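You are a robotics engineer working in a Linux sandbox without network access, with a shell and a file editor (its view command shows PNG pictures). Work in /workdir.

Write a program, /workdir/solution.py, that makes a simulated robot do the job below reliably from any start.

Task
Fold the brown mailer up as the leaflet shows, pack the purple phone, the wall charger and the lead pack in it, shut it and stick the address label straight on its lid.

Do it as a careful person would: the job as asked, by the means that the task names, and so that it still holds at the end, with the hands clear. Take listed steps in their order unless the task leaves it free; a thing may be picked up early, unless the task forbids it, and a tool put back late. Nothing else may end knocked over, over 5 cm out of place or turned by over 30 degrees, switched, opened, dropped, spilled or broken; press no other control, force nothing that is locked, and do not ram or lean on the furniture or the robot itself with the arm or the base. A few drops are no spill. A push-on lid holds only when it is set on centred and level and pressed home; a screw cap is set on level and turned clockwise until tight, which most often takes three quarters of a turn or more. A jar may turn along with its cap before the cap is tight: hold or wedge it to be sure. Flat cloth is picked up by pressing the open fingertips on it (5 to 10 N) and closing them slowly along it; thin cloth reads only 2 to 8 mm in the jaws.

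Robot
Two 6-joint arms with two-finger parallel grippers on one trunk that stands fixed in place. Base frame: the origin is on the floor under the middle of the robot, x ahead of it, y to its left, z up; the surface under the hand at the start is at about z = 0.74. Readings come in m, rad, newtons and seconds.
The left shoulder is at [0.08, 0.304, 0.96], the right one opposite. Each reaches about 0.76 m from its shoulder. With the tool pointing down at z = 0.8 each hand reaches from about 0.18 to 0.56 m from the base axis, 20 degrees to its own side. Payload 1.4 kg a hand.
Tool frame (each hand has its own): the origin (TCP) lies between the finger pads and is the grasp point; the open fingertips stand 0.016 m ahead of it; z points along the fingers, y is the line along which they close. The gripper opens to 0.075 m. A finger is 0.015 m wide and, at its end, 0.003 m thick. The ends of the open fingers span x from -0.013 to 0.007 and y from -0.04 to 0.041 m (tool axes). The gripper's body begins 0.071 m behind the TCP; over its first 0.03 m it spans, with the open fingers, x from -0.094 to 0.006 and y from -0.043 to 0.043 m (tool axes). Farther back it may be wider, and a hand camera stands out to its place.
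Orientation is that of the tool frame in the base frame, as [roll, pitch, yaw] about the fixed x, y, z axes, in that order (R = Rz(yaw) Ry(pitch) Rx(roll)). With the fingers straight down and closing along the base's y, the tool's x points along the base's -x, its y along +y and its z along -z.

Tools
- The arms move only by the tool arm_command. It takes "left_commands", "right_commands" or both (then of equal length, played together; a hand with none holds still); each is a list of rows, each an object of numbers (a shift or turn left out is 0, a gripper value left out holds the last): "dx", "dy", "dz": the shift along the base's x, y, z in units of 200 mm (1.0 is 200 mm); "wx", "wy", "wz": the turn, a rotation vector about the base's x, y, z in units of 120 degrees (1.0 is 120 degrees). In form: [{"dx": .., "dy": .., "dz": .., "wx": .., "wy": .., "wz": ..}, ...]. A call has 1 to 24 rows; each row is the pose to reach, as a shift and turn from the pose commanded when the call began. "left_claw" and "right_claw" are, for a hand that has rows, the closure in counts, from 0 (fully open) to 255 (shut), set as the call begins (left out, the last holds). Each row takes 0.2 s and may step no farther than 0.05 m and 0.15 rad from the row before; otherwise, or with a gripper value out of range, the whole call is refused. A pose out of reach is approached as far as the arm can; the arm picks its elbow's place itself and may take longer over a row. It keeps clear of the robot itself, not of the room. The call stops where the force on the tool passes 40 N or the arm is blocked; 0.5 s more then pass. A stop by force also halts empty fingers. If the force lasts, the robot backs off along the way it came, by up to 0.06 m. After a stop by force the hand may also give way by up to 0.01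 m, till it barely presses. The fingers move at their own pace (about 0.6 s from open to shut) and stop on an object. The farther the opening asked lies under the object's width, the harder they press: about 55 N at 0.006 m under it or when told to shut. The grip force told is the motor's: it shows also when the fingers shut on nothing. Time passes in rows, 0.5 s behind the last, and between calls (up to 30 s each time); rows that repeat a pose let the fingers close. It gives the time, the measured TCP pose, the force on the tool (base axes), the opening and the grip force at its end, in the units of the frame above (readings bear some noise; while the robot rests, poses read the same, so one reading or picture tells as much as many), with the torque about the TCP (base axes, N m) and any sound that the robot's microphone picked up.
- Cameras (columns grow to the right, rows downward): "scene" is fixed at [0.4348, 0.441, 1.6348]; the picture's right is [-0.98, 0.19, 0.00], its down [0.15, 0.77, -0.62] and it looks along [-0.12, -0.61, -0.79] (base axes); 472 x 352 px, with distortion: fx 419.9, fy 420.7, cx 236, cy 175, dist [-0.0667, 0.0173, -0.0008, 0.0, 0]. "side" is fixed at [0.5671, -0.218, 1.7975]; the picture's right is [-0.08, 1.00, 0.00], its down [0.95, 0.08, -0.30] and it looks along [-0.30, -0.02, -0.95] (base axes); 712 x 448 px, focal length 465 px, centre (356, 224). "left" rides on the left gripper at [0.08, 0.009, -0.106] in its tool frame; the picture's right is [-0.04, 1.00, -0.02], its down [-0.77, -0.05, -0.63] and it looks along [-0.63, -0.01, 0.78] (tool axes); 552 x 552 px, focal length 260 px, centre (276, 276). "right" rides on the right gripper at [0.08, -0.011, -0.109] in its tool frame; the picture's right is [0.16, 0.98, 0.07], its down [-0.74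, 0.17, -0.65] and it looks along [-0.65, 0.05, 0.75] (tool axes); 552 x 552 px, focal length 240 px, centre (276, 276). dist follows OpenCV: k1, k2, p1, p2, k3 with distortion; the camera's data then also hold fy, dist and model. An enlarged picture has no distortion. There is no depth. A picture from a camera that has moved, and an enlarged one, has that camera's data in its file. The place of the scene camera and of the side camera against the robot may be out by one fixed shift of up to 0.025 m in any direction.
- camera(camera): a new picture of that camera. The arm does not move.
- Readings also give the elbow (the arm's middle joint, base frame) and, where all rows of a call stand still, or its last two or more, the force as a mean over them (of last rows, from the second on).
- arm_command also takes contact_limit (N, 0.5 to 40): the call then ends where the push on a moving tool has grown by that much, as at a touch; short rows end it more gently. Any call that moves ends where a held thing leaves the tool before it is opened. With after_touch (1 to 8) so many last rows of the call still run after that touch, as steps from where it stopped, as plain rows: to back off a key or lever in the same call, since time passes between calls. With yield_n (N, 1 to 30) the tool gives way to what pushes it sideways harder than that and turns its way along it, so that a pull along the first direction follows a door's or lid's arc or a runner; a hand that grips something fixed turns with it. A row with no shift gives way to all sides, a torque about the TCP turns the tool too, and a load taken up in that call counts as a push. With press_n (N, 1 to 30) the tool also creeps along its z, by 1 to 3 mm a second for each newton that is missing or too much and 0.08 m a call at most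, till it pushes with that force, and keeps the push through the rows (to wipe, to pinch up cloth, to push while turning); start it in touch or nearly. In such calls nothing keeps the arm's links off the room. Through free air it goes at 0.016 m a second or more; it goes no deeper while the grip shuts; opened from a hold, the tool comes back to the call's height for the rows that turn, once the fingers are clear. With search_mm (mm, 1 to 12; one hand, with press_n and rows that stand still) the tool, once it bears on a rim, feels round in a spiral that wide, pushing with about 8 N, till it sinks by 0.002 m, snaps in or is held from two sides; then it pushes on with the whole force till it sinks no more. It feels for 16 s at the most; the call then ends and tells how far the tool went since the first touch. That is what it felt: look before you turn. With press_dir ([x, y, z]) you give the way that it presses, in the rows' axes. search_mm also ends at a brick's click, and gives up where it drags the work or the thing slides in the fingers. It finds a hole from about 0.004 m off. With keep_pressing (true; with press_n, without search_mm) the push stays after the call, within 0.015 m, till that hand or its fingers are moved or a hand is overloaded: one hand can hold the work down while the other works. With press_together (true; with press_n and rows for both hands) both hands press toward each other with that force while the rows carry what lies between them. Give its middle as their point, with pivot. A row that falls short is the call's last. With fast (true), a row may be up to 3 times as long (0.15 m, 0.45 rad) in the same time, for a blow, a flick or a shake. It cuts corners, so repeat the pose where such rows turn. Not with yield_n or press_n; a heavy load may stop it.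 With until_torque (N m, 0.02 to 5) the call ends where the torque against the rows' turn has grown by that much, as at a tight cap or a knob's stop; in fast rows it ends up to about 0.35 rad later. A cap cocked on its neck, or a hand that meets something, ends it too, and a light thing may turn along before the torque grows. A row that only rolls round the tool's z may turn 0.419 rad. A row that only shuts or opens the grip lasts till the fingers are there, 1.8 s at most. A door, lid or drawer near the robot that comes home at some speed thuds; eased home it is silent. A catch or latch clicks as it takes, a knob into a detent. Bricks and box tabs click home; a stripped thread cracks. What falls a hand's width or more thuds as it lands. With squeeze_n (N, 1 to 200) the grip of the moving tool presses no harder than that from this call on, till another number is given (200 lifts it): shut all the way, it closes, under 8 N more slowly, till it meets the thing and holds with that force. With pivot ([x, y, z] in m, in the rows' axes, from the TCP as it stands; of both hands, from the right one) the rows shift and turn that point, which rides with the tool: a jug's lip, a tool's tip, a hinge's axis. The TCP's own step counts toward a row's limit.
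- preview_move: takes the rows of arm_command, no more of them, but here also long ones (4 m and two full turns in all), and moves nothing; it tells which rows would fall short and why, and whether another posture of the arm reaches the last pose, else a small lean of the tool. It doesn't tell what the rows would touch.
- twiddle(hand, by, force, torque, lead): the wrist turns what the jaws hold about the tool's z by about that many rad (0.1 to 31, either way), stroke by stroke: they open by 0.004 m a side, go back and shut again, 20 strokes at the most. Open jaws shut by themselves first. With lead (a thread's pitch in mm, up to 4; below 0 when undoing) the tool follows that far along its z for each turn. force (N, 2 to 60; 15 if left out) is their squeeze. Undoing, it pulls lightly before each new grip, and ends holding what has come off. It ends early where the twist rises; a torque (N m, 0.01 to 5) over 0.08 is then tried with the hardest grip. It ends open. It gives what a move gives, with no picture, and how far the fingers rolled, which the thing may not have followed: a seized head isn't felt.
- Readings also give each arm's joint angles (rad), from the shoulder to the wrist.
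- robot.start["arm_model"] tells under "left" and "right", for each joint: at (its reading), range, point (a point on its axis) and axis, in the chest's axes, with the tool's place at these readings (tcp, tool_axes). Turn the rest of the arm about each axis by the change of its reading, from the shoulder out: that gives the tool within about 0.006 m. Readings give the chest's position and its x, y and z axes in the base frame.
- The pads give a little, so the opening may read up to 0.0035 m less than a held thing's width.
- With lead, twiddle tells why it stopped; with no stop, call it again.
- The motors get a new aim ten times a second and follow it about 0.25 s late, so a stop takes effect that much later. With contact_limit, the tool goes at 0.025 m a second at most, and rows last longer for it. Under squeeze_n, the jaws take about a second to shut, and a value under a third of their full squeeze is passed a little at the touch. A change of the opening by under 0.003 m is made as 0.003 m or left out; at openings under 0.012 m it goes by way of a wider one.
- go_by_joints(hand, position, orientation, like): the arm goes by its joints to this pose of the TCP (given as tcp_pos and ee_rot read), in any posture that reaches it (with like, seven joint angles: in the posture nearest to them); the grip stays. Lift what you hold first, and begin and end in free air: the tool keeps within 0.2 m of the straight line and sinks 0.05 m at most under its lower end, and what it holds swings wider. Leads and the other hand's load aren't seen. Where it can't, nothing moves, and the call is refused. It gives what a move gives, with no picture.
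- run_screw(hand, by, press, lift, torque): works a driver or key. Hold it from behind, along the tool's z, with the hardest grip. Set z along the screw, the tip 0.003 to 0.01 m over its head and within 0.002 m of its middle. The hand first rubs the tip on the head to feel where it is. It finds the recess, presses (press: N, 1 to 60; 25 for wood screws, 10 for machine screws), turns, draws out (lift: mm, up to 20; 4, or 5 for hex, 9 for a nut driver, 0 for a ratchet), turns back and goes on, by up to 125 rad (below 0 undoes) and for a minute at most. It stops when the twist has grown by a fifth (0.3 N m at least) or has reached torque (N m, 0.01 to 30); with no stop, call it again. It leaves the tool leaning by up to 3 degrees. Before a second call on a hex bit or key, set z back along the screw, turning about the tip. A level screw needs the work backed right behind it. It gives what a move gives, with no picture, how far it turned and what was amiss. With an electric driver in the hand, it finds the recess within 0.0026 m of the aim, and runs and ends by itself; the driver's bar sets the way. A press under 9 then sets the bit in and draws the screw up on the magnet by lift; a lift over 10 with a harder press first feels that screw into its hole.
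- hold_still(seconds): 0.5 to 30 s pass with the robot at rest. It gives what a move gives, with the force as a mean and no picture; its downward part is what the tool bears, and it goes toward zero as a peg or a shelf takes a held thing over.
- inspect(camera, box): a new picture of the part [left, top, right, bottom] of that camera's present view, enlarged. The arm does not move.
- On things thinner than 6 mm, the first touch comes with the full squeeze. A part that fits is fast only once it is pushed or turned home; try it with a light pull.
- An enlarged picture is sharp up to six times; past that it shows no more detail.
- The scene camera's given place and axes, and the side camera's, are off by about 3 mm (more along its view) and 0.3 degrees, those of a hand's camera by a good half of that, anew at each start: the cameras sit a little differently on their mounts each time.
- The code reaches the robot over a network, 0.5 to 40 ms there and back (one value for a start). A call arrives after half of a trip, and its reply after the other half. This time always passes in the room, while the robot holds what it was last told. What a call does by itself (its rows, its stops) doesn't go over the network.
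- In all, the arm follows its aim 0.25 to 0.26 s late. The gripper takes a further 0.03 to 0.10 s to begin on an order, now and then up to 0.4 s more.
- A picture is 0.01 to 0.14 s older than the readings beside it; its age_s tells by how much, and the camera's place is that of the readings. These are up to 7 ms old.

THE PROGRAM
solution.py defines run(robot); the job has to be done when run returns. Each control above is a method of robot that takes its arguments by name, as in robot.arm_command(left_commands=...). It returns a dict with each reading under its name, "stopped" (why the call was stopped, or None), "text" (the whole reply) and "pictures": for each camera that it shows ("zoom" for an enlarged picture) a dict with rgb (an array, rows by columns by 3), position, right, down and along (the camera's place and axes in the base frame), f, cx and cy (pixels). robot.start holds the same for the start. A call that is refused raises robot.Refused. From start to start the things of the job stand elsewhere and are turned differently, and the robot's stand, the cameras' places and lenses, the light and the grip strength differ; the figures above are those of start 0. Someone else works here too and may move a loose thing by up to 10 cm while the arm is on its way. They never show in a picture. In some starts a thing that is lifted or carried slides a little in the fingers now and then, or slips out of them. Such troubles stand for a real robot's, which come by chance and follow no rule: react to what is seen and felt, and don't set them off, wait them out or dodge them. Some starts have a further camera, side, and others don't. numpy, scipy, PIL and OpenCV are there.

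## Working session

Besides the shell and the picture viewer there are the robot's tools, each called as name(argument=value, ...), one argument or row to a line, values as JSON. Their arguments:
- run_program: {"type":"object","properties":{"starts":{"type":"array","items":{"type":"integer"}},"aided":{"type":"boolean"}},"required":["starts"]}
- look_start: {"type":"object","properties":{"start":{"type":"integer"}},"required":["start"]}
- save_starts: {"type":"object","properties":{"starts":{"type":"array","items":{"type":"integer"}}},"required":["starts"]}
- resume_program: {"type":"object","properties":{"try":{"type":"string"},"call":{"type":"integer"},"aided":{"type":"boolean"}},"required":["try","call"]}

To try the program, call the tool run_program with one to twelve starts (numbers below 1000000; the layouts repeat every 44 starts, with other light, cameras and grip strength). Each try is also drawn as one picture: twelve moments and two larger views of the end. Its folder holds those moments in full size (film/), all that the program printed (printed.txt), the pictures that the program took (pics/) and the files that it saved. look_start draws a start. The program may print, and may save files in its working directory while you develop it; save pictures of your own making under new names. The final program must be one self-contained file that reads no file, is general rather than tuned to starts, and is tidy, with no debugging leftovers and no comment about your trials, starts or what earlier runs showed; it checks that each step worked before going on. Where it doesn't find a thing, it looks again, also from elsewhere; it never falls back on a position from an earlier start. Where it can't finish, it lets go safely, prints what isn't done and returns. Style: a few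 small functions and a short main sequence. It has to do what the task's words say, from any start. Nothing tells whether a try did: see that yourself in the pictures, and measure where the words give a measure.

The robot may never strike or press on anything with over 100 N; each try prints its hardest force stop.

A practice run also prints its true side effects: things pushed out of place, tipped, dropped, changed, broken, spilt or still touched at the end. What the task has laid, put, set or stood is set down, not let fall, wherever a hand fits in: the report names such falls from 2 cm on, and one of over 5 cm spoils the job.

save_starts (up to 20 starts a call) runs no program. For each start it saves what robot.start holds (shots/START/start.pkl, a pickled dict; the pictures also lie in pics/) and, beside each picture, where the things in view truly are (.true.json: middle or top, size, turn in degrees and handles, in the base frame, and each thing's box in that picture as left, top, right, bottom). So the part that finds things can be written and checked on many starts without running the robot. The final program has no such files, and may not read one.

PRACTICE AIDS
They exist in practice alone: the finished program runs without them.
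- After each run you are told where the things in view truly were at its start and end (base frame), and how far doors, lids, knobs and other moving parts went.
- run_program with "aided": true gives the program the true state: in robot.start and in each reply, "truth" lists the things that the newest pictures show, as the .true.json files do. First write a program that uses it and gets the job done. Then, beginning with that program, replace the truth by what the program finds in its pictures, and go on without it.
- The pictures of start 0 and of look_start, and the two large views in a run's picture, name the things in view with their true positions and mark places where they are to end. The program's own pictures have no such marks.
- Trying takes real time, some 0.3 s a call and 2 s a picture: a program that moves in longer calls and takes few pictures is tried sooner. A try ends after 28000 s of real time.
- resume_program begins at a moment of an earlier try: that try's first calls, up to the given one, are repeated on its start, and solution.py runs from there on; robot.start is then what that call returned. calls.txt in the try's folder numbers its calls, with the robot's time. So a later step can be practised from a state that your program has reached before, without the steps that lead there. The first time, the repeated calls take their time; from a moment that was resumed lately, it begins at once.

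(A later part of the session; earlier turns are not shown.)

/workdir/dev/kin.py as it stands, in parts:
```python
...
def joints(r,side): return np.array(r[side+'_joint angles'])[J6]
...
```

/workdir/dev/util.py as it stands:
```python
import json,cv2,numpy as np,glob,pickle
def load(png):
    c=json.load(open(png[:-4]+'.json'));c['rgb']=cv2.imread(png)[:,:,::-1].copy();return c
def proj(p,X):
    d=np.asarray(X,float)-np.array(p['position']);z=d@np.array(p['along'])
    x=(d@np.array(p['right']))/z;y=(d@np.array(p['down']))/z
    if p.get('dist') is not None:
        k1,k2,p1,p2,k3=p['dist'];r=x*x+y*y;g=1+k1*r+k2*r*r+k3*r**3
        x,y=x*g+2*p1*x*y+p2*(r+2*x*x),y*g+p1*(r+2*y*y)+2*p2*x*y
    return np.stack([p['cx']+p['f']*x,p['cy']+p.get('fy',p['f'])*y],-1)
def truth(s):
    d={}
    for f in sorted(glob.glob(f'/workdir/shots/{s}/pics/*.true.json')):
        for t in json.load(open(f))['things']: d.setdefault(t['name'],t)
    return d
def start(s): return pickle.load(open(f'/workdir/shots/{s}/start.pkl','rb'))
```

```bash
cd /workdir
cat > dev/core.py <<'E'
import numpy as np
import cv2
from scipy.ndimage import map_coordinates
from scipy.spatial.transform import Rotation

# ---------------------------------------------------------------- geometry (mm, rad)

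X_AXIS, Y_AXIS, UP = np.eye(3)
inv = np.linalg.inv
norm = np.linalg.norm
rad = np.radians


def unit(v):
    return np.asarray(v, float) / norm(v)


def rot(v):
    return cv2.Rodrigues(np.asarray(v, float))[0]


def rotvec(R):
    return Rotation.from_matrix(R).as_rotvec()


def frame(R=None, p=(0, 0, 0)):
    M = np.eye(4)
    M[:3, 3] = p
    if R is not None:
        M[:3, :3] = R
    return M


def shift(x=0.0, y=0.0, z=0.0):
    return frame(None, (x, y, z))


def turn(axis, degrees, about=(0, 0, 0)):
    R = rot(unit(axis) * rad(degrees))
    return frame(R, np.asarray(about) - R @ about)


def apply(M, points):
    return np.asarray(points, float) @ M[:3, :3].T + M[:3, 3]


def between(A, B, t):
    R = rot(rotvec(B[:3, :3] @ A[:3, :3].T) * t) @ A[:3, :3]
    return frame(R, A[:3, 3] + t * (B[:3, 3] - A[:3, 3]))


def offset(A, B):
    """Shift and rotation vector that lead from pose A to pose B."""
    return np.r_[B[:3, 3] - A[:3, 3], rotvec(B[:3, :3] @ A[:3, :3].T)]


# ---------------------------------------------------------------- arms

JOINTS = [0, 1, 3, 4, 5, 6]
TIP = shift(z=16)
STIFFNESS = np.array([80, 80, 80, 10, 10, 10.0])
FRICTION = np.array([7, 4, 6, 9, 10, 10]) * 1e-3
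FRICTION_PER_NM = np.array([0, 1.85, 2, 10, 8, 0]) * 1e-3
DROOP = np.array([0, -3, -3, 0, 0, 0]) * 1e-3
FLEX = np.array([0, 1, 1, 5, 1, 0]) * 1e-3
BACKLASH = np.array([4, 1.2, 0.5, 0.9, 1.1, 1.2]) * 1e-3
LINK_MASS = (1.4, 1.0, 0.45, 0.4, 0.7)


class Arm:
    """One arm. Poses are those of the point between the fingertips, in the base frame."""

    def __init__(self, start, name):
        model = start["arm_model"][name]
        chest = np.array(start["chest position"])
        self.name = name
        self.side = 1 if name == "right" else -1
        self.zero = np.array(model["at"])[JOINTS]
        self.low, self.high = np.array(model["range"])[JOINTS].T
        self.points = (np.array(model["point"])[JOINTS] + chest) * 1e3
        self.axes = np.array([unit(model["axis"][j]) for j in JOINTS])
        axes = Rotation.from_matrix(np.array(model["tool_axes"]).T).as_matrix()
        self.tool = frame(axes, (np.array(model["tcp"]) + chest) * 1e3) @ TIP
        self.offsets = np.zeros(6)
        self.mount = np.eye(4)
        self.trim = np.eye(4)
        self.q = self.zero
        self.read(start)
        self.sent = self.tcp
        self.aim = self.wanted = self.q
        self.way = np.zeros(6)
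        self.push = np.zeros(3)

    def chain(self, q):
        """Tip pose by the motors' angles, with each joint's axis and a point on it."""
        R, p, axes, points = np.eye(3), np.zeros(3), [], []
        for axis, point, angle in zip(self.axes, self.points, q - self.zero):
            axes.append(R @ axis)
            points.append(R @ point + p)
            R = R @ rot(axis * angle)
            p = points[-1] - R @ point
        return frame(R, p) @ self.tool, np.array(axes), np.array(points)

    def jacobian(self, q):
        M, axes, points = self.chain(q)
        return M, np.vstack([np.cross(axes, M[:3, 3] - points).T, axes.T])

    def weight(self, q):
        """Torque of the arm's own weight on each joint."""
        M, axes, p = self.chain(q)
        centres = np.array([*(p[1:4] + p[2:5]) / 2, p[5], apply(M, (-44, 0, -116))])
        mass = np.array(LINK_MASS)[:, None]
        levers = [(mass * (centres - p[j]))[max(j - 1, 0):].sum(0) for j in range(6)]
        return (np.cross(levers, -9.81e-3 * UP) * axes).sum(1)

    def inverse(self, goal, q):
        q = np.array(q, float)
        scale = np.array([1e-3] * 3 + [0.3] * 3)
        for _ in range(30):
            M, J = self.jacobian(q)
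            error, J = offset(M, goal) * scale, J * scale[:, None]
            if norm(error) < 2e-5:
                break
            step = np.linalg.solve(J.T @ J + 1e-5 * np.eye(6), J.T @ error)
            q += step * min(1, 0.5 / np.abs(step).max())
            q[2] = max(q[2], 0.3)
        return q, norm(error) * 1e3

    def bend(self, q, way):
        """What the links' angles have over the motors'."""
        return self.offsets + FLEX * self.weight(q) - BACKLASH * way

    def forward(self, q, way):
        return self.trim @ self.mount @ self.chain(q + self.bend(q, way))[0]

    def solve(self, goal, seed):
        """Motor angles for a true pose, and by how many mm it is missed."""
        q, miss = self.inverse(inv(self.trim @ self.mount) @ goal, seed + self.offsets)
        return q - self.bend(q, 0), miss

    def read(self, reply):
        R = Rotation.from_euler("xyz", reply[self.name + "_ee_rot"]).as_matrix()
        self.tcp = frame(R, np.array(reply[self.name + "_tcp_pos"]) * 1e3)
        self.q = self.inverse(self.tcp @ TIP, np.array(reply[self.name + "_joint angles"])[JOINTS])[0]
        self.gap = reply[self.name + "_finger_gap"] * 1e3

    @property
    def slack(self):
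        return np.clip((self.aim - self.q) / 0.008, -1, 1)

    @property
    def pose(self):
        return self.forward(self.q, self.slack)

    @property
    def goal(self):
        return self.forward(self.wanted, 0)

    def command(self, q, push):
        """TCP pose to send so that the soft, sticky joints come to q and press with push (N)."""
        M, J = self.jacobian(q)
        torque = J[:3].T @ push * 1e-3
        self.way = np.clip(self.way + (q - self.wanted) / 0.002 + (torque - J[:3].T @ self.push * 1e-3) / 0.2, -1, 1)
        band = FRICTION + FRICTION_PER_NM * np.abs(self.weight(q) - torque) + BACKLASH
        aim = q + 0.9 * band * self.way + DROOP + torque / STIFFNESS
        self.wanted, self.push = q, push
        self.aim = np.clip(aim, self.low + 0.005, self.high - 0.005)
        return self.chain(self.aim)[0] @ inv(TIP)


def row(start, pose):
    return dict(zip(("dx", "dy", "dz", "wx", "wy", "wz"),
                    map(float, offset(start, pose) / np.repeat([200, rad(120)], 3))))


class Rig:
    """Both arms, moved along joint paths."""

    def __init__(self, robot):
        self.robot = robot
        self.left, self.right = self.arms = [Arm(robot.start, name) for name in ("left", "right")]
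        self.reply = robot.start

    def take(self, reply):
        self.reply = reply
        for arm in self.arms:
            arm.read(reply)

    def play(self, paths, settle=1, **options):
        """paths: for each arm a list of (joint angles, push)."""
        count = max(map(len, paths.values())) + settle
        for first in range(0, count, 24):
            for arm, path in paths.items():
                poses = [arm.command(*path[min(i, len(path) - 1)]) for i in range(first, min(first + 24, count))]
                options[arm.name + "_commands"] = [row(arm.sent, pose) for pose in poses]
                arm.sent = poses[-1]
            self.take(self.robot.arm_command(fast=True, **options))
            if self.reply["stopped"]:
                print("STOPPED", self.reply["stopped"])

    def move(self, routes, speed=80.0, settle=1, **options):
        """Straight lines through poses, or (pose, push) pairs; the arms keep in step."""
        paths = {arm: [(arm.wanted, arm.push)] for arm in routes}
        last = {arm: (arm.goal, arm.push) for arm in routes}
        for i in range(max(map(len, routes.values()))):
            stops = {arm: route[min(i, len(route) - 1)] for arm, route in routes.items()}
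            stops = {arm: s if isinstance(s, tuple) else (s, np.zeros(3)) for arm, s in stops.items()}
            gaps = [offset(last[arm][0], stops[arm][0]) for arm in routes]
            forces = [norm(last[arm][1] - stops[arm][1]) / 3 for arm in routes]
            steps = int(np.ceil(max(1, *forces, *(max(norm(g[:3]) / (0.2 * speed), norm(g[3:]) / 0.15) for g in gaps))))
            for arm, (pose, push) in stops.items():
                for t in np.arange(1, steps + 1) / steps:
                    q, miss = arm.solve(between(last[arm][0], pose, t), paths[arm][-1][0])
                    if miss > 1 or (q < arm.low).any() or (q > arm.high).any():
                        print("REACH", arm.name, i, round(miss), np.degrees(q).round())
                    paths[arm].append((q, last[arm][1] * (1 - t) + np.asarray(push) * t))
            last = {arm: (pose, np.asarray(push, float)) for arm, (pose, push) in stops.items()}
        self.play({arm: path[1:] for arm, path in paths.items()}, settle, **options)

    def swing(self, goals, settle=2, **options):
        """Through free air, by the joints."""
        ends = {arm: posture(arm, goal) for arm, goal in goals.items()}
        weights = np.array([1.6, 1.6, 1.2, 1, 1, 0.8])
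        steps = 1 + int(max(norm((q - arm.wanted) * weights) for arm, q in ends.items()) / 0.2)
        self.play({arm: [(arm.wanted + (q - arm.wanted) * i / steps, np.zeros(3)) for i in range(1, steps + 1)]
                   for arm, q in ends.items()}, settle, **options)

    def grip(self, arm, gap, **options):
        options[arm.name + "_claw"] = int(round(255 * (1 - gap / 75)))
        self.play({arm: [(arm.wanted, arm.push)]}, 2, **options)


def posture(arm, goal):
    """Joint angles for a pose, with the elbow up and the wrist unflipped."""
    wrist = apply(goal, (-44, 0, -180)) - arm.points[0]
    heading = np.arctan2(wrist[1], wrist[0]) * arm.axes[0][2]
    q, miss = arm.solve(goal, np.array([heading, 0.6, 1.3, 1.0, np.pi / 2, 0]))
    q[5] = (q[5] + np.pi) % (2 * np.pi) - np.pi
    if miss > 1 or (q < arm.low).any() or (q > arm.high).any():
        print("REACH swing", arm.name, round(miss), np.degrees(q).round())
    return q


def hand(point, camera, lean=0.0, toward=0.0):
    """Fingers down at point, camera side at the azimuth camera, wrist leaning toward an azimuth."""
    axis = (-np.sin(rad(toward)), np.cos(rad(toward)), 0)
    return shift(*point) @ turn(axis, lean) @ turn(UP, camera) @ turn(X_AXIS, 180)
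E
cat > dev/precal.py <<'E'
# dev only: calibration for practice starts from the logged views
import sys;sys.path.insert(0,'/workdir/dev')
from core import *
import pickle
from scipy.optimize import least_squares
out=pickle.load(open('/tmp/cal.pkl','rb'));cal={}
for (st,s),v in out.items():
    a=Arm(pickle.load(open(f'/workdir/shots/{st}/start.pkl','rb')),s)
    D=[]
    for d in v:
        if d[2]>120 and d[3]<.15:
            M=d[8].fk(d[1]);M[:3,3]*=1e3;D.append((d[0],np.clip((d[7]-d[0])/.008,-1,1),M@TIP))
    def res(y):
        a.offsets=y[:6];a.mount=shift(*a.points[0])@frame(rot([y[9],y[10]-.012,0]),y[6:9])@shift(*-a.points[0])
        return np.r_[np.concatenate([offset(a.forward(q,w)@shift(80,0,-122)@frame(rot(y[14:17]),y[11:14])@shift(-80,0,122),M)*np.repeat([1,300],3) for q,w,M in D]),.35*y/sig]
    sig=np.r_[.02,.008,.008,.03,.03,.03,7,7,7,.006,.008,2.5,2.5,2.5,.002,.002,.002]
    r=least_squares(res,np.zeros(17),x_scale=sig,loss='soft_l1');res(r.x)
    print(st,s,r.fun[:-17].std().round(2),(r.x/sig).round(1));cal[st,s]=(a.offsets,a.mount,r.x[11:17])
pickle.dump(cal,open('/workdir/dev/precal.pkl','wb'))
E
python3 dev/precal.py
cat > dev/lab.py <<'E'
import sys,os,pickle,re
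from core import *
import util
np.set_printoptions(precision=1,suppress=True,linewidth=200)
SHORT={'front wall':'F','back wall':'B','lid':'L','tuck flap':'T'}
for s_ in('left','right'):
    for a_,b_ in{'front ear':'fe','back ear':'be','outer wall':'o','wall top':'t','inner wall':'i','lid wing':'w'}.items():SHORT[s_+' '+a_]=s_[0]+b_
def startno(): return int(re.search(r'start(\d+)',os.getcwd()).group(1))
def precal(rig):
    cal=pickle.load(open('/workdir/dev/precal.pkl','rb'))
    for a in rig.arms:a.offsets,a.mount,_=cal[startno(),a.name]
def things(reply): return {t['name']:t for t in reply.get('truth',[])}
def box(reply):
    m=things(reply)['brown mailer'];return shift(*np.array(m['centre'])*1e3-[0,0,.8])@turn(UP,m['yaw'])
def status(rig,tag,B=None):
    th=things(rig.reply);o=f"{rig.reply.get('t')} {tag}: "
    if 'brown mailer' in th:
        m=th['brown mailer'];o+=f"M{[round(x*1e3) for x in m['centre']]} {m['yaw']:.0f} t{m['tilt']} "
    o+=' '.join(f"{SHORT[n[13:]]}={t['now']:.0f}" for n,t in sorted(th.items()) if 'now' in t and abs(t['now'])>.5)
    for a in rig.arms:
        R=np.eye(3) if B is None else B[:3,:3].T
        o+=f" |{a.name[0]} e{R@offset(a.goal,a.pose)[:3]}"
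    extra=[l for l in rig.reply['text'].split('\n') if not re.match(r'(t:|left_|right_|chest|(left|right) joints allow)',l)]
    print(o,*extra)
def zoom(robot,cam,X,r):
    p=pickle.load(open(f'/workdir/shots/{startno()}/start.pkl','rb'))['pictures'][cam];X=np.array(X)/1e3;u=util.proj(p,X);k=p['f']*r/1e3/((X-p['position'])@p['along'])
    H,W=p['rgb'].shape[:2]
    return robot.inspect(camera=cam,box=[int(max(0,u[0]-k)),int(max(0,u[1]-k)),int(min(W,u[0]+k)),int(min(H,u[1]+k))])
E
cat > solution.py <<'E'
import sys;sys.path.insert(0,'/workdir/dev')
from lab import *
def run(robot):
    rig=Rig(robot);precal(rig);L,R=rig.arms;B=box(robot.start);st=startno()
    def S(tag): status(rig,tag,B)
    lean={4:6,8:15,11:30}[st]
    rig.swing({L:B@hand((-60,10,120),180,20,180),R:B@hand((40,-130,120),0,lean,-90)},left_claw=255)
    robot.camera(camera='right')
    rig.move({L:[B@hand((-60,10,10),180,20,180)],R:[B@hand((40,-130,10),0,lean,-90)@shift(y=-37.5)]});S('above')
    rig.move({L:[B@hand((-60,10,1.6),180,20,180)],R:[B@hand((40,-130,0),0,lean,-90)@shift(y=-37.5)]},speed=20);S('at')
    rig.move({L:[(L.goal,(0,0,-10))],R:[(R.goal,(0,0,-2))]});S('press');print(rig.reply['left_contact_force'],rig.reply['right_contact_force'])
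    def f(v,w):return B@hand((40,v,w),0,lean,-90)@shift(y=-37.5)
    F=lambda v,w:B[:3,:3]@np.array([0,v,w])
    rig.move({R:[(f(-117.6,0),F(1,-1.5))]},speed=20);S('slide')
    rig.move({R:[(f(-117.6,0),F(4,-1))]},speed=20);S('push');robot.camera(camera='right')
    for a in(3,6,10,20,30,45):
        rig.move({R:[(f(-56-61.6*np.cos(rad(a)),61.6*np.sin(rad(a))),F(3 if a<15 else 1,0))]},speed=20);S(f'lift {a}')
    robot.camera(camera='right')
    for v in(-80,-66,-56):
        rig.move({R:[f(v,35)]},speed=40);S(f'push {v}')
    robot.camera(camera='right')
    rig.move({R:[f(-110,35)]},speed=40);S(f'release')
    rig.take(robot.hold_still(seconds=5));S('wait')
    robot.camera(camera='right')
E
```

```text
4 left 0.33 [ 0.4 -0.9  0.2  0.   0.6  0.4  0.4 -0.  -0.5  0.5  0.3  0.3 -0.2 -0.5
  0.2 -0.5 -0. ]
4 right 0.38 [ 0.2 -2.  -0.2 -0.3  0.8  1.4 -0.3  0.2 -0.5 -0.7  1.3 -1.6  1.4  1.
  0.2  0.6 -0. ]
8 left 0.38 [ 0.3 -1.3 -0.7 -0.7  0.8  1.2 -0.8 -0.1 -0.6  0.2  0.9  0.1 -0.7 -1.
 -0.4 -1.3 -0. ]
8 right 0.58 [ 0.2 -1.6 -0.6  1.9  0.4 -0.4  1.8  0.2 -1.3 -1.1  0.5 -0.5  1.  -1.1
 -0.9  0.1 -0.1]
11 left 0.49 [ 0.   0.3  0.4  0.6  0.2 -0.   0.8 -0.  -0.7  0.2 -1.2 -0.6 -1.   0.9
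 -0.3 -0.5  0.1]
11 right 0.49 [ 0.8 -0.9 -1.  -1.1  1.9 -0.9 -1.   0.6 -0.3  0.4  1.   0.4 -0.2 -1.4
 -0.2  0.8 -0. ]
```

run_program(
  starts=[4,8,11],
  aided=true,
)

```text
start 4: the program ran to its end; ended at 26 s after 22 calls; force stops 0; side effects: mailer is still touched; picture: runs/008_start4/film.png
truly, at the start (base frame, m): brown mailer middle [0.408, -0.012, 0.743], turned -110.0 degrees; purple phone middle [0.622, 0.203, 0.75], turned -127.0 degrees; brown mailer inside top [0.412, -0.013, 0.744], turned -110.0 degrees; wall charger middle [0.33, 0.228, 0.75], turned -94.0 degrees; lead pack middle [0.555, 0.292, 0.75], turned -172.0 degrees; address label middle [0.488, -0.35, 0.817], turned -110.0 degrees; blue phone plug middle [0.396, -0.473, 0.746], turned -95.0 degrees; blue usb plug middle [0.391, -0.528, 0.747], turned -95.0 degrees; blue lead middle [0.286, -0.491, 0.744]; black banana plug middle [0.388, -0.586, 0.748], turned -95.0 degrees; black lead middle [0.275, -0.604, 0.744]; black banana plug middle [0.383, -0.642, 0.748], turned -95.0 degrees; label feeder middle [0.526, -0.364, 0.78], turned -110.0 degrees; red banana plug middle [0.378, -0.701, 0.748], turned -95.0 degrees; brown mailer right inner wall middle [0.344, -0.189, 0.743], turned to 0.0 degrees (shut 90.0, open 0.0); brown mailer right wall top middle [0.355, -0.158, 0.743], turned to 0.0 degrees (shut 90.0, open 0.0)
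truly, at the end (base frame, m): brown mailer middle [0.408, -0.012, 0.743], turned -110.0 degrees; purple phone middle [0.622, 0.203, 0.75], turned -127.0 degrees; brown mailer inside top [0.412, -0.013, 0.744], turned -110.0 degrees; wall charger middle [0.33, 0.228, 0.75], turned -94.0 degrees; lead pack middle [0.555, 0.292, 0.75], turned -172.0 degrees; address label middle [0.488, -0.35, 0.817], turned -110.0 degrees; brown mailer front wall middle [0.327, 0.017, 0.743], turned to 0.0 degrees (shut 90.0, open 0.0); brown mailer left outer wall middle [0.45, 0.103, 0.743], turned to 0.0 degrees (shut 90.0, open 0.0); brown mailer right front ear middle [0.289, -0.089, 0.743], turned to -0.0 degrees (shut 90.0, open 0.0); brown mailer left wall top middle [0.461, 0.134, 0.743], turned to -0.0 degrees (shut 90.0, open 0.0); brown mailer left back ear middle [0.527, 0.065, 0.743], turned to 0.0 degrees (shut 90.0, open 0.0); brown mailer back wall middle [0.49, -0.042, 0.743], turned to 0.0 degrees (shut 90.0, open 0.0); brown mailer left front ear middle [0.366, 0.123, 0.743], turned to 0.0 degrees (shut 90.0, open 0.0); brown mailer left inner wall middle [0.472, 0.165, 0.743], turned to -0.0 degrees (shut 90.0, open 0.0); brown mailer right outer wall middle [0.366, -0.127, 0.743], turned to -0.0 degrees (shut 90.0, open 0.0); brown mailer right wall top middle [0.355, -0.158, 0.743], turned to 0.0 degrees (shut 90.0, open 0.0)
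truly, parts that move: brown mailer right inner wall turns from 90 (shut) to 0 (open) degrees: 0 at the start, 0 to 0 on the way, 0 at the end; brown mailer right wall top turns from 90 (shut) to 0 (open) degrees: 0 at the start, 0 to 0 on the way, 0 at the end; brown mailer left outer wall turns from 90 (shut) to 0 (open) degrees: -0 at the start, -0 to -0 on the way, 0 at the end; brown mailer front wall turns from 90 (shut) to 0 (open) degrees: 0 at the start, 0 to 0 on the way, 0 at the end; brown mailer right front ear turns from 90 (shut) to 0 (open) degrees: -0 at the start, -0 to -0 on the way, -0 at the end; brown mailer left wall top turns from 90 (shut) to 0 (open) degrees: 0 at the start, 0 to 0 on the way, -0 at the end; brown mailer left back ear turns from 90 (shut) to 0 (open) degrees: 0 at the start, 0 to 0 on the way, 0 at the end; brown mailer back wall turns from 90 (shut) to 0 (open) degrees: -0 at the start, -0 to -0 on the way, 0 at the end
743] -110 t0  |l e[ 9.5 -3.   2.2] |r e[-0.8  0.5  0.6]
8.8 press: M[408, -12, 743] -110 t0  |l e[ 8.5 -5.2 -1.9] |r e[ 0.4  0.4 -2.6]
[1.0, -1.4, 9.6] [0.1, 1.1, 2.9]
9.8 slide: M[408, -12, 743] -110 t0  |l e[ 8.5 -5.2 -1.9] |r e[ 1.2 -9.4 -2.7] right hand out of reach, approached as far as the arm can: row 2 (row 2: the arm would meet the other arm; short by 0.003 m and 0.0 rad)
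10.5 push: M[408, -12, 743] -110 t0  |l e[ 8.5 -5.2 -1.9] |r e[ 2.1 -9.6 -3.4] right hand out of reach, approached as far as the arm can: row 1 (row 1: the arm would meet the other arm; short by 0.016 m and 0.052 rad)
11.4 lift 3: M[408, -12, 743] -110 t0  |l e[ 8.5 -5.2 -1.9] |r e[  2.5 -15.3  -4.5]
12.4 lift 6: M[408, -12, 743] -110 t0  |l e[ 8.5 -5.2 -1.9] |r e[  4.1 -16.   -7.2]
13.3 lift 10: M[408, -12, 743] -110 t0  |l e[ 8.5 -5.2 -1.9] |r e[  4.6 -16.2 -10.9] right hand out of reach, approached as far as the arm can: row 2 (row 2: the arm would meet the other arm; short by 0.004 m and 0.0 rad)
14.2 lift 20: M[408, -12, 743] -110 t0  |l e[ 8.5 -5.2 -1.9] |r e[  3.7 -21.8 -21.3] right hand out of reach, approached as far as the arm can: row 2 (row 2: the arm would meet the other arm; short by 0.005 m and 0.017 rad)
15.0 lift 30: M[408, -12, 743] -110 t0  |l e[ 8.5 -5.2 -1.9] |r e[  4.8 -27.  -31.1] right hand out of reach, approached as far as the arm can: row 1 (row 1: the arm would meet the other arm; short by 0.006 m and 0.017 rad)
15.7 lift 45: M[408, -12, 743] -110 t0  |l e[ 8.5 -5.2 -1.9] |r e[  4.8 -36.8 -43.8] right hand out of reach, approached as far as the arm can: row 1 (row 1: the arm would meet the other arm; short by 0.003 m and 0.0 rad)
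16.9 push -80: M[408, -12, 743] -110 t0  |l e[ 8.5 -5.2 -1.9] |r e[  2.2 -52.9 -41.6] right hand out of reach, approached as far as the arm can: row 3 (row 3: the arm would meet the other arm; short by 0.006 m and 0.0 rad)
17.6 push -66: M[408, -12, 743] -110 t0  |l e[ 8.5 -5.2 -1.9] |r e[  2.1 -67.  -41.6] right hand out of reach, approached as far as the arm can: row 1 (row 1: the arm would meet the other arm; short by 0.007 m and 0.017 rad)
18.3 push -56: M[408, -12, 743] -110 t0  |l e[ 8.5 -5.2 -1.9] |r e[  2.1 -77.  -41.6] right hand out of reach, approached as far as the arm can: row 1 (row 1: the arm would meet the other arm; short by 0.005 m and 0.0 rad)
20.5 release: M[408, -12, 743] -110 t0  |l e[ 8.5 -5.2 -1.9] |r e[ -2.2 -45.3 -36.2]
26.0 wait: M[408, -12, 743] -110 t0  |l e[ 8.5 -5.2 -1.9] |r e[ -2.1 -45.5 -36.2]

start 8: the program ran to its end; ended at 26 s after 22 calls; force stops 0; side effects: none; picture: runs/008_start8/film.png
truly, at the start (base frame, m): brown mailer middle [0.348, 0.012, 0.742], turned -94.0 degrees; purple phone middle [0.371, 0.291, 0.748], turned -109.0 degrees; brown mailer inside top [0.352, 0.012, 0.743], turned -94.0 degrees; wall charger middle [0.516, 0.341, 0.749], turned 119.0 degrees; lead pack middle [0.557, 0.213, 0.749], turned -151.0 degrees; address label middle [0.443, -0.209, 0.816], turned -110.0 degrees; brown mailer right outer wall middle [0.34, -0.11, 0.742], turned to -0.0 degrees (shut 90.0, open 0.0); brown mailer right wall top middle [0.338, -0.143, 0.742], turned to 0.0 degrees (shut 90.0, open 0.0); brown mailer right front ear middle [0.255, -0.095, 0.742], turned to -0.0 degrees (shut 90.0, open 0.0); brown mailer right inner wall middle [0.335, -0.176, 0.742], turned to 0.0 degrees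 (shut 90.0, open 0.0); brown mailer left inner wall middle [0.361, 0.199, 0.742], turned to 0.0 degrees (shut 90.0, open 0.0); brown mailer right back ear middle [0.426, -0.107, 0.742], turned to 0.0 degrees (shut 90.0, open 0.0); brown mailer left wall top middle [0.359, 0.167, 0.742], turned to 0.0 degrees (shut 90.0, open 0.0); brown mailer front wall middle [0.262, 0.018, 0.742], turned to 0.0 degrees (shut 90.0, open 0.0); brown mailer back wall middle [0.435, 0.006, 0.742], turned to -0.0 degrees (shut 90.0, open 0.0); brown mailer left outer wall middle [0.357, 0.134, 0.742], turned to -0.0 degrees (shut 90.0, open 0.0)
truly, at the end (base frame, m): brown mailer middle [0.348, 0.012, 0.742], turned -94.0 degrees; purple phone middle [0.371, 0.291, 0.748], turned -109.0 degrees; brown mailer inside top [0.352, 0.012, 0.743], turned -94.0 degrees; wall charger middle [0.516, 0.341, 0.749], turned 119.0 degrees; lead pack middle [0.557, 0.213, 0.749], turned -151.0 degrees; address label middle [0.443, -0.209, 0.816], turned -110.0 degrees; brown mailer left outer wall middle [0.357, 0.134, 0.742], turned to -0.0 degrees (shut 90.0, open 0.0); brown mailer left wall top middle [0.359, 0.167, 0.742], turned to 0.0 degrees (shut 90.0, open 0.0); brown mailer left front ear middle [0.271, 0.131, 0.742], turned to -0.0 degrees (shut 90.0, open 0.0); brown mailer left back ear middle [0.441, 0.119, 0.742], turned to 0.0 degrees (shut 90.0, open 0.0); brown mailer front wall middle [0.262, 0.018, 0.742], turned to 0.0 degrees (shut 90.0, open 0.0); brown mailer back wall middle [0.435, 0.006, 0.742], turned to -0.0 degrees (shut 90.0, open 0.0); brown mailer left inner wall middle [0.361, 0.199, 0.742], turned to 0.0 degrees (shut 90.0, open 0.0); brown mailer right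 front ear middle [0.255, -0.095, 0.742], turned to -0.0 degrees (shut 90.0, open 0.0); brown mailer left lid wing middle [0.529, 0.105, 0.742], turned to 0.0 degrees (shut 90.0, open 0.0); brown mailer lid middle [0.521, 0.0, 0.742], turned to -0.0 degrees (shut 90.0, open 0.0)
truly, parts that move: brown mailer right outer wall turns from 90 (shut) to 0 (open) degrees: -0 at the start, -0 to -0 on the way, -0 at the end; brown mailer right wall top turns from 90 (shut) to 0 (open) degrees: 0 at the start, 0 to 0 on the way, 0 at the end; brown mailer right front ear turns from 90 (shut) to 0 (open) degrees: -0 at the start, -0 to -0 on the way, -0 at the end; brown mailer right inner wall turns from 90 (shut) to 0 (open) degrees: 0 at the start, 0 to 0 on the way, 0 at the end; brown mailer left inner wall turns from 90 (shut) to 0 (open) degrees: 0 at the start, 0 to 0 on the way, 0 at the end; brown mailer right back ear turns from 90 (shut) to 0 (open) degrees: 0 at the start, 0 to 0 on the way, 0 at the end; brown mailer left wall top turns from 90 (shut) to 0 (open) degrees: 0 at the start, 0 to 0 on the way, 0 at the end; brown mailer front wall turns from 90 (shut) to 0 (open) degrees: 0 at the start, 0 to 0 on the way, 0 at the end
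3.5 above: M[348, 12, 742] -94 t0  |l e[ 0.1 -6.1 77.6] |r e[  0.4 -31.4  84.4] right hand out of reach, approached as far as the arm can: row 2 (row 2: the arm would meet the robot's body; short by 0.013 m and 0.0 rad)
4.5 at: M[348, 12, 742] -94 t0  |l e[ 2.6 -1.5 83.3] |r e[ -1.1 -30.8  94. ] right hand out of reach, approached as far as the arm can: row 2 (row 2: the arm would meet the robot's body; short by 0.006 m and 0.0 rad)
5.6 press: M[348, 12, 742] -94 t0  |l e[ -5.4 -13.2  69.2] |r e[ -1.3 -30.8  94. ] right hand out of reach, approached as far as the arm can: row 3 (row 3: the arm would meet the robot's body; short by 0.004 m and 0.017 rad)
[0.9, 0.4, 1.4] [-0.3, 0.2, 0.5]
7.1 slide: M[348, 12, 742] -94 t0  |l e[ -5.9 -13.3  68.9] |r e[ -3.1 -25.7  93.6]
8.2 push: M[348, 12, 742] -94 t0  |l e[ -5.9 -13.3  68.9] |r e[-10.7  -3.9 104.5]
9.2 lift 3: M[348, 12, 742] -94 t0  |l e[ -5.9 -13.3  68.9] |r e[ -9.4  -6.8 105.3]
10.1 lift 6: M[348, 12, 742] -94 t0  |l e[ -5.9 -13.3  68.9] |r e[ -8.1  -7.1 103.1]
11.2 lift 10: M[348, 12, 742] -94 t0  |l e[ -5.9 -13.3  68.9] |r e[ -6.6  -6.7 101.7]
12.6 lift 20: M[348, 12, 742] -94 t0  |l e[ -5.9 -13.3  68.9] |r e[ -5.  -16.6  97.8]
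13.9 lift 30: M[348, 12, 742] -94 t0  |l e[ -5.9 -13.3  68.9] |r e[ -5.8 -19.1  98.1]
15.6 lift 45: M[348, 12, 742] -94 t0  |l e[ -5.9 -13.3  68.9] |r e[ -5.4 -18.3  97.9]
17.0 push -80: M[348, 12, 742] -94 t0  |l e[ -5.9 -13.3  68.9] |r e[ -6.8 -22.9 100.1]
17.9 push -66: M[348, 12, 742] -94 t0  |l e[ -6.  -13.3  68.8] |r e[ -4.6 -34.1  98.1] right hand out of reach, approached as far as the arm can: row 2 (row 2: the arm would meet the other arm; short by 0.008 m and 0.017 rad)
18.6 push -56: M[348, 12, 742] -94 t0  |l e[ -5.9 -13.4  68.7] |r e[ -4.7 -44.1  97.9] right hand out of reach, approached as far as the arm can: row 1 (row 1: the arm would meet the other arm; short by 0.005 m and 0.0 rad)
20.8 release: M[348, 12, 742] -94 t0  |l e[ -5.9 -13.4  68.7] |r e[-14.  -42.1  98.1]
26.3 wait: M[348, 12, 742] -94 t0  |l e[ -5.9 -13.4  68.7] |r e[-14.2 -42.6  98.1]

start 11: the program ran to its end; ended at 26 s after 22 calls; force stops 0; side effects: none; picture: runs/008_start11/film.png
truly, at the start (base frame, m): brown mailer middle [0.359, 0.011, 0.74], turned -104.0 degrees; purple phone middle [0.565, 0.162, 0.746], turned -110.0 degrees; brown mailer inside top [0.363, 0.01, 0.741], turned -104.0 degrees; wall charger middle [0.393, 0.3, 0.747], turned -59.0 degrees; lead pack middle [0.562, 0.265, 0.747], turned -141.0 degrees; address label middle [0.444, -0.294, 0.814], turned -117.0 degrees; brown mailer right outer wall middle [0.329, -0.107, 0.74], turned to -0.0 degrees (shut 90.0, open 0.0); brown mailer right wall top middle [0.321, -0.14, 0.74], turned to 0.0 degrees (shut 90.0, open 0.0); brown mailer right front ear middle [0.248, -0.078, 0.74], turned to -0.0 degrees (shut 90.0, open 0.0); brown mailer right inner wall middle [0.313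, -0.171, 0.74], turned to 0.0 degrees (shut 90.0, open 0.0); brown mailer right back ear middle [0.414, -0.12, 0.74], turned to 0.0 degrees (shut 90.0, open 0.0); brown mailer front wall middle [0.275, 0.032, 0.74], turned to 0.0 degrees (shut 90.0, open 0.0); brown mailer back wall middle [0.444, -0.011, 0.74], turned to -0.0 degrees (shut 90.0, open 0.0); brown mailer left front ear middle [0.304, 0.142, 0.74], turned to -0.0 degrees (shut 90.0, open 0.0); brown mailer left inner wall middle [0.406, 0.193, 0.74], turned to 0.0 degrees (shut 90.0, open 0.0); brown mailer left wall top middle [0.397, 0.161, 0.74], turned to 0.0 degrees (shut 90.0, open 0.0)
truly, at the end (base frame, m): brown mailer middle [0.359, 0.011, 0.74], turned -104.0 degrees; purple phone middle [0.565, 0.162, 0.746], turned -110.0 degrees; brown mailer inside top [0.363, 0.01, 0.741], turned -104.0 degrees; wall charger middle [0.393, 0.3, 0.747], turned -59.0 degrees; lead pack middle [0.562, 0.265, 0.747], turned -141.0 degrees; address label middle [0.444, -0.294, 0.814], turned -117.0 degrees; brown mailer left outer wall middle [0.389, 0.129, 0.74], turned to -0.0 degrees (shut 90.0, open 0.0); brown mailer left wall top middle [0.397, 0.161, 0.74], turned to 0.0 degrees (shut 90.0, open 0.0); brown mailer left front ear middle [0.304, 0.142, 0.74], turned to -0.0 degrees (shut 90.0, open 0.0); brown mailer left back ear middle [0.47, 0.1, 0.74], turned to 0.0 degrees (shut 90.0, open 0.0); brown mailer front wall middle [0.275, 0.032, 0.74], turned to 0.0 degrees (shut 90.0, open 0.0); brown mailer back wall middle [0.444, -0.011, 0.74], turned to -0.0 degrees (shut 90.0, open 0.0); brown mailer left inner wall middle [0.406, 0.193, 0.74], turned to 0.0 degrees (shut 90.0, open 0.0);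 brown mailer right front ear middle [0.248, -0.078, 0.74], turned to -0.0 degrees (shut 90.0, open 0.0); brown mailer left lid wing middle [0.554, 0.071, 0.74], turned to 0.0 degrees (shut 90.0, open 0.0); brown mailer lid middle [0.527, -0.032, 0.74], turned to -0.0 degrees (shut 90.0, open 0.0)
truly, parts that move: brown mailer right outer wall turns from 90 (shut) to 0 (open) degrees: -0 at the start, -0 to -0 on the way, -0 at the end; brown mailer right wall top turns from 90 (shut) to 0 (open) degrees: 0 at the start, 0 to 0 on the way, 0 at the end; brown mailer right front ear turns from 90 (shut) to 0 (open) degrees: -0 at the start, -0 to -0 on the way, -0 at the end; brown mailer right inner wall turns from 90 (shut) to 0 (open) degrees: 0 at the start, 0 to 0 on the way, 0 at the end; brown mailer right back ear turns from 90 (shut) to 0 (open) degrees: 0 at the start, 0 to 0 on the way, 0 at the end; brown mailer front wall turns from 90 (shut) to 0 (open) degrees: 0 at the start, 0 to 0 on the way, 0 at the end; brown mailer back wall turns from 90 (shut) to 0 (open) degrees: -0 at the start, -0 to -0 on the way, -0 at the end; brown mailer left front ear turns from 90 (shut) to 0 (open) degrees: -0 at the start, -0 to -0 on the way, -0 at the end
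3.3 above: M[359, 11, 740] -104 t0  |l e[ 1.4 -2.4 98.6] |r e[ -1.6 -38.7  91.9] right hand out of reach, approached as far as the arm can: row 1 (row 1: the arm would meet the robot's body; short by 0.017 m and 0.017 rad)
4.0 at: M[359, 11, 740] -104 t0  |l e[  1.4  -1.  102.9] |r e[ -1.6 -38.7 101.9] right hand out of reach, approached as far as the arm can: row 1 (row 1: the arm would meet the robot's body; short by 0.003 m and 0.0 rad)
5.0 press: M[359, 11, 740] -104 t0  |l e[ -2.2 -10.8  92.8] |r e[ -1.5 -38.4 102. ] right hand out of reach, approached as far as the arm can: row 2 (row 2: the arm would meet the robot's body; short by 0.004 m and 0.017 rad)
[0.7, 0.3, 0.7] [1.2, 0.0, 0.6]
6.5 slide: M[359, 11, 740] -104 t0  |l e[ -2.2 -10.8  92.8] |r e[ -3.1 -34.4 104.1]
7.6 push: M[359, 11, 740] -104 t0  |l e[ -2.2 -10.8  92.8] |r e[ -9.1 -15.5 117.9]
8.6 lift 3: M[359, 11, 740] -104 t0  |l e[ -2.2 -10.8  92.8] |r e[ -9.4 -19.  118.8]
9.5 lift 6: M[359, 11, 740] -104 t0  |l e[ -2.2 -10.8  92.8] |r e[ -8.7 -18.4 116.7]
10.6 lift 10: M[359, 11, 740] -104 t0  |l e[ -2.2 -10.8  92.8] |r e[ -6.3 -17.8 113.9]
11.9 lift 20: M[359, 11, 740] -104 t0  |l e[ -2.2 -10.8  92.8] |r e[ -6.7 -25.2 109.2]
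13.3 lift 30: M[359, 11, 740] -104 t0  |l e[ -2.2 -10.8  92.8] |r e[ -7.1 -27.4 109.2]
15.0 lift 45: M[359, 11, 740] -104 t0  |l e[ -2.2 -10.8  92.8] |r e[ -8.  -26.5 108.8]
16.3 push -80: M[359, 11, 740] -104 t0  |l e[ -2.2 -10.8  92.8] |r e[ -9.  -30.3 107. ]
17.5 push -66: M[359, 11, 740] -104 t0  |l e[ -2.2 -10.8  92.8] |r e[ -7.  -30.7 107. ]
18.6 push -56: M[359, 11, 740] -104 t0  |l e[ -2.2 -10.8  92.8] |r e[ -7.1 -31.2 107. ]
20.7 release: M[359, 11, 740] -104 t0  |l e[ -2.2 -10.8  92.8] |r e[ -2.6 -37.1 108.8]
26.2 wait: M[359, 11, 740] -104 t0  |l e[ -2.2 -10.8  92.8] |r e[ -2.6 -37.1 108.8]
```

```bash
cd /workdir
cat > solution.py <<'E'
import sys;sys.path.insert(0,'/workdir/dev')
from lab import *
import time,io,contextlib
def run(robot):
    rig=Rig(robot);L,R=rig.arms;rng=np.random.default_rng(1);log=[]
    rig.swing({L:hand((380,250,900),180),R:hand((380,-250,900),180)},left_claw=255,right_claw=255)
    def ok(a,G):
        with contextlib.redirect_stdout(io.StringIO()) as f:posture(a,G)
        return not f.getvalue()
    t=time.time()
    for gap in(0,75):
      rig.grip(R,gap)
      n=0
      while n<(500 if gap==0 else 250):
        if n%3==0:
            A=hand((rng.uniform(330,400),rng.uniform(-400,0),rng.uniform(735,850)),rng.uniform(0,360),rng.uniform(0,1)*70,rng.uniform(0,360));Bp=shift(x=-220)@A
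            Lp=L.goal
        else:
            Lp=hand((rng.uniform(360,420),20,rng.uniform(740,800)),rng.uniform(0,360),rng.uniform(0,45),rng.uniform(20,160))
            A=hand((rng.uniform(320,480),-300,rng.uniform(740,830)),rng.uniform(0,360),rng.uniform(0,45),rng.uniform(-200,20));Bp=shift(y=320)@A
        if not(ok(L,Lp) and ok(R,A) and ok(R,between(A,Bp,.7))):continue
        r=robot.preview_move(left_commands=[row(L.sent,Lp@inv(TIP))]*2,right_commands=[row(R.sent,G@inv(TIP)) for G in(A,Bp)])
        log.append((gap,Lp,A,Bp,r['text']));n+=1
    pickle.dump(log,open('log.pkl','wb'));print(time.time()-t)
E
```

```text
(no output)
```

run_program(
  starts=[8],
)

```text
start 8: the program ran to its end; ended at 18 s after 753 calls; force stops 0; side effects: none; picture: runs/009_start8/film.png
truly, at the start (base frame, m): brown mailer middle [0.348, 0.012, 0.742], turned -94.0 degrees; purple phone middle [0.371, 0.291, 0.748], turned -109.0 degrees; brown mailer inside top [0.352, 0.012, 0.743], turned -94.0 degrees; wall charger middle [0.516, 0.341, 0.749], turned 119.0 degrees; lead pack middle [0.557, 0.213, 0.749], turned -151.0 degrees; address label middle [0.443, -0.209, 0.816], turned -110.0 degrees; brown mailer right outer wall middle [0.34, -0.11, 0.742], turned to -0.0 degrees (shut 90.0, open 0.0); brown mailer right wall top middle [0.338, -0.143, 0.742], turned to 0.0 degrees (shut 90.0, open 0.0); brown mailer right front ear middle [0.255, -0.095, 0.742], turned to -0.0 degrees (shut 90.0, open 0.0); brown mailer right inner wall middle [0.335, -0.176, 0.742], turned to 0.0 degrees (shut 90.0, open 0.0); brown mailer left inner wall middle [0.361, 0.199, 0.742], turned to 0.0 degrees (shut 90.0, open 0.0); brown mailer right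 back ear middle [0.426, -0.107, 0.742], turned to 0.0 degrees (shut 90.0, open 0.0); brown mailer left wall top middle [0.359, 0.167, 0.742], turned to 0.0 degrees (shut 90.0, open 0.0); brown mailer front wall middle [0.262, 0.018, 0.742], turned to 0.0 degrees (shut 90.0, open 0.0); brown mailer back wall middle [0.435, 0.006, 0.742], turned to -0.0 degrees (shut 90.0, open 0.0); brown mailer left outer wall middle [0.357, 0.134, 0.742], turned to -0.0 degrees (shut 90.0, open 0.0)
truly, at the end (base frame, m): brown mailer middle [0.348, 0.012, 0.742], turned -94.0 degrees; purple phone middle [0.371, 0.291, 0.748], turned -109.0 degrees; brown mailer inside top [0.352, 0.012, 0.743], turned -94.0 degrees; wall charger middle [0.516, 0.341, 0.749], turned 119.0 degrees; lead pack middle [0.557, 0.213, 0.749], turned -151.0 degrees; address label middle [0.443, -0.209, 0.816], turned -110.0 degrees; label feeder middle [0.481, -0.223, 0.778], turned -110.0 degrees; brown mailer left inner wall middle [0.361, 0.199, 0.742], turned to 0.0 degrees (shut 90.0, open 0.0); brown mailer left wall top middle [0.359, 0.167, 0.742], turned to 0.0 degrees (shut 90.0, open 0.0); brown mailer right inner wall middle [0.335, -0.176, 0.742], turned to 0.0 degrees (shut 90.0, open 0.0); brown mailer left outer wall middle [0.357, 0.134, 0.742], turned to -0.0 degrees (shut 90.0, open 0.0); brown mailer right wall top middle [0.338, -0.143, 0.742], turned to 0.0 degrees (shut 90.0, open 0.0); brown mailer left back ear middle [0.441, 0.119, 0.742], turned to 0.0 degrees (shut 90.0, open 0.0); brown mailer right outer wall middle [0.34, -0.11, 0.742], turned to -0.0 degrees (shut 90.0, open 0.0); brown mailer right back ear middle [0.426, -0.107, 0.742], turned to 0.0 degrees (shut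 90.0, open 0.0); brown mailer left front ear middle [0.271, 0.131, 0.742], turned to -0.0 degrees (shut 90.0, open 0.0)
truly, parts that move: brown mailer right outer wall turns from 90 (shut) to 0 (open) degrees: -0 at the start, -0 to -0 on the way, -0 at the end; brown mailer right wall top turns from 90 (shut) to 0 (open) degrees: 0 at the start, 0 to 0 on the way, 0 at the end; brown mailer right front ear turns from 90 (shut) to 0 (open) degrees: -0 at the start, -0 to -0 on the way, -0 at the end; brown mailer right inner wall turns from 90 (shut) to 0 (open) degrees: 0 at the start, 0 to 0 on the way, 0 at the end; brown mailer left inner wall turns from 90 (shut) to 0 (open) degrees: 0 at the start, 0 to 0 on the way, 0 at the end; brown mailer right back ear turns from 90 (shut) to 0 (open) degrees: 0 at the start, 0 to 0 on the way, 0 at the end; brown mailer left wall top turns from 90 (shut) to 0 (open) degrees: 0 at the start, 0 to 0 on the way, 0 at the end; brown mailer front wall turns from 90 (shut) to 0 (open) degrees: 0 at the start, 0 to 0 on the way, 0 at the end
92.41754198074341
```

```bash
cd /workdir && cat > dev/shape.py <<'E'
from core import *
from scipy.spatial import cKDTree
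def boxpts(lo,hi,s=3):
    g=[np.linspace(a,b,max(2,int((b-a)/s)+1)) for a,b in zip(lo,hi)];P=np.stack(np.meshgrid(*g),-1).reshape(-1,3)
    return P[((P==lo)|(P==hi)).any(1)]
def cyl(a,b,r,s=4):
    a=np.array(a,float);b=np.array(b,float);d=unit(b-a);e=unit(np.cross(d,[.3,.5,.8]));f=np.cross(d,e);t=np.linspace(0,2*np.pi,int(6.3*r/s))
    ring=np.outer(np.cos(t),e)+np.outer(np.sin(t),f)
    return np.vstack([a+(b-a)*k+ring*r for k in np.linspace(0,1,int(norm(b-a)/s)+2)]+[c+ring*r*k for c in(a,b) for k in(.25,.5,.75)])
def finger(s=2):
    P=[]
    for h in np.arange(0,79,s):
        x0=np.interp(h,[0,40,56,67,78],[-6,-43,-67,-93,-94]);t=np.interp(h,[0,40,60,78],[3,9,15,19])
        for x in np.linspace(x0,5,int((5-x0)/s)+1):P+=[(x,0,-h),(x,t,-h)]
        for y in np.linspace(0,t,4):P+=[(x0,y,-h),(5,y,-h)]
    return np.array(P)
FING=finger()
RAIL=boxpts((-94,-45,-97),(8,45,-84));MOTOR=cyl((-44,0,-96),(-44,0,-210),29);STALK=boxpts((-20,-4,-126),(80,4,-118))
CAM=apply(shift(84,0,-126)@turn(Y_AXIS,-40),boxpts((-11,-16,-11),(11,16,11)))
def handparts(gap):
    return dict(f1=FING+[0,gap/2,0],f2=FING*[1,-1,1]-[0,gap/2,0],rail=RAIL,motor=MOTOR,stalk=STALK,cam=CAM)
def parts(arm,q,gap):
    M,ax,p=arm.chain(q);d={k:apply(M,v) for k,v in handparts(gap).items()}
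    o=unit(p[4]-apply(M,(-44,0,-182.5)))
    d['j5']=cyl(p[4]-o*10,p[4]+o*35,30);d['j4']=cyl(p[3]-ax[3]*35,p[3]+ax[3]*35,30);d['fore']=cyl(p[2],p[3],28,8);d['upper']=cyl(p[1],p[2],35,10)
    return d
def nearest(A,B):
    nb=sum([[k]*len(v) for k,v in B.items()],[]);t=cKDTree(np.vstack(list(B.values())));best=(999,'','')
    for k,v in A.items():
        d,i=t.query(v,distance_upper_bound=min(best[0],120));j=d.argmin()
        if d[j]<best[0]:best=(d[j],k,nb[i[j]])
    return best
E
cat > /tmp/t.py <<'E'
import sys;sys.path.insert(0,'/workdir/dev')
from lab import *
from shape import *
import glob,collections
log=pickle.load(open(glob.glob('runs/009*/log.pkl')[0],'rb'));s0=util.start(8);L=Arm(s0,'left');R=Arm(s0,'right')
print(collections.Counter(re.sub(r'\d+\.\d+','#',l[4])[:110] for l in log).most_common(6))
res=collections.defaultdict(list);body=[]
for gap,Lp,A,B,t in log:
    m=re.match(r"right hand would fall short: row 2 \(row 2: the arm would meet (the other arm|the robot's body); short by ([\d.]+) m",t)
    if not m:continue
    G=between(B,A,float(m.group(2))*1e3/norm((A-B)[:3,3]));P=parts(R,posture(R,G),gap)
    if 'other' in m.group(1):
        d,a,b=nearest(P,parts(L,posture(L,Lp),0));res[tuple(sorted((a.rstrip('12')+('o' if gap and a[0]=='f' else ''),b.rstrip('12'))))].append(d)
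    else: body.append(P)
for k,v in sorted(res.items()):print(k,len(v),np.percentile(v,[0,25,50,75,100]))
pickle.dump(body,open('/tmp/body.pkl','wb'));print(len(body))
E
python3 /tmp/t.py | grep -v REACH
```

```text
[('right hand would fall short: row 2 (row 2: the arm would meet the other arm; short by # m and # rad; another p', 288), ("right hand would fall short: row 2 (row 2: the arm would meet the robot's body; short by # m and # rad; no cle", 234), ('every row is in reach', 151), ('right hand would fall short: row 2 (row 2: the arm would meet the other arm; short by # m and # rad; no clear ', 35), ('right hand would fall short: row 2 (row 2: joint 6 at its end (1 is at the shoulder); short by # m and # rad; ', 16), ('right hand would fall short: row 2 (row 2: joint 4 at its end (1 is at the shoulder); short by # m and # rad; ', 15)]
('cam', 'cam') 1 [5.6 5.6 5.6 5.6 5.6]
('cam', 'f') 2 [ 0.2  3.8  7.4 10.9 14.5]
('cam', 'fo') 1 [0.7 0.7 0.7 0.7 0.7]
('cam', 'j4') 1 [3.3 3.3 3.3 3.3 3.3]
('cam', 'j5') 29 [ 0.1  1.1  5.5 10.2 19.9]
('cam', 'motor') 22 [0.3 0.4 0.6 0.7 6.6]
('cam', 'rail') 7 [0.2 0.3 1.  3.9 6.8]
('cam', 'stalk') 2 [0.2 0.2 0.3 0.4 0.4]
('f', 'f') 11 [0.1 0.2 0.2 0.3 0.7]
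('f', 'fo') 13 [ 0.2  0.2  0.3  0.4 18.3]
('f', 'motor') 1 [10.3 10.3 10.3 10.3 10.3]
('f', 'rail') 49 [ 0.1  0.3  0.5  6.7 21.8]
('f', 'stalk') 2 [0.3 0.3 0.3 0.4 0.4]
('fo', 'j5') 2 [ 6.6 10.6 14.6 18.6 22.6]
('fo', 'motor') 1 [0.4 0.4 0.4 0.4 0.4]
('fo', 'rail') 24 [ 0.1  0.2  0.6  1.7 21.4]
('fo', 'stalk') 3 [0.3 0.4 0.5 0.5 0.6]
('j4', 'j5') 5 [12.5 15.1 19.8 27.8 28.6]
('j5', 'j5') 11 [13.6 17.  17.3 18.6 18.8]
('j5', 'motor') 6 [ 8.1 13.2 18.3 21.1 21.7]
('j5', 'rail') 34 [ 0.2  1.2  8.1 12.3 21.1]
('motor', 'rail') 11 [ 0.2  0.3  0.5  4.8 11.2]
('motor', 'stalk') 1 [0.6 0.6 0.6 0.6 0.6]
('rail', 'rail') 73 [ 0.1  0.4  0.6  6.5 21.8]
('rail', 'stalk') 10 [0.2 0.4 0.5 0.7 1.8]
('stalk', 'stalk') 1 [0.2 0.2 0.2 0.2 0.2]
234
```

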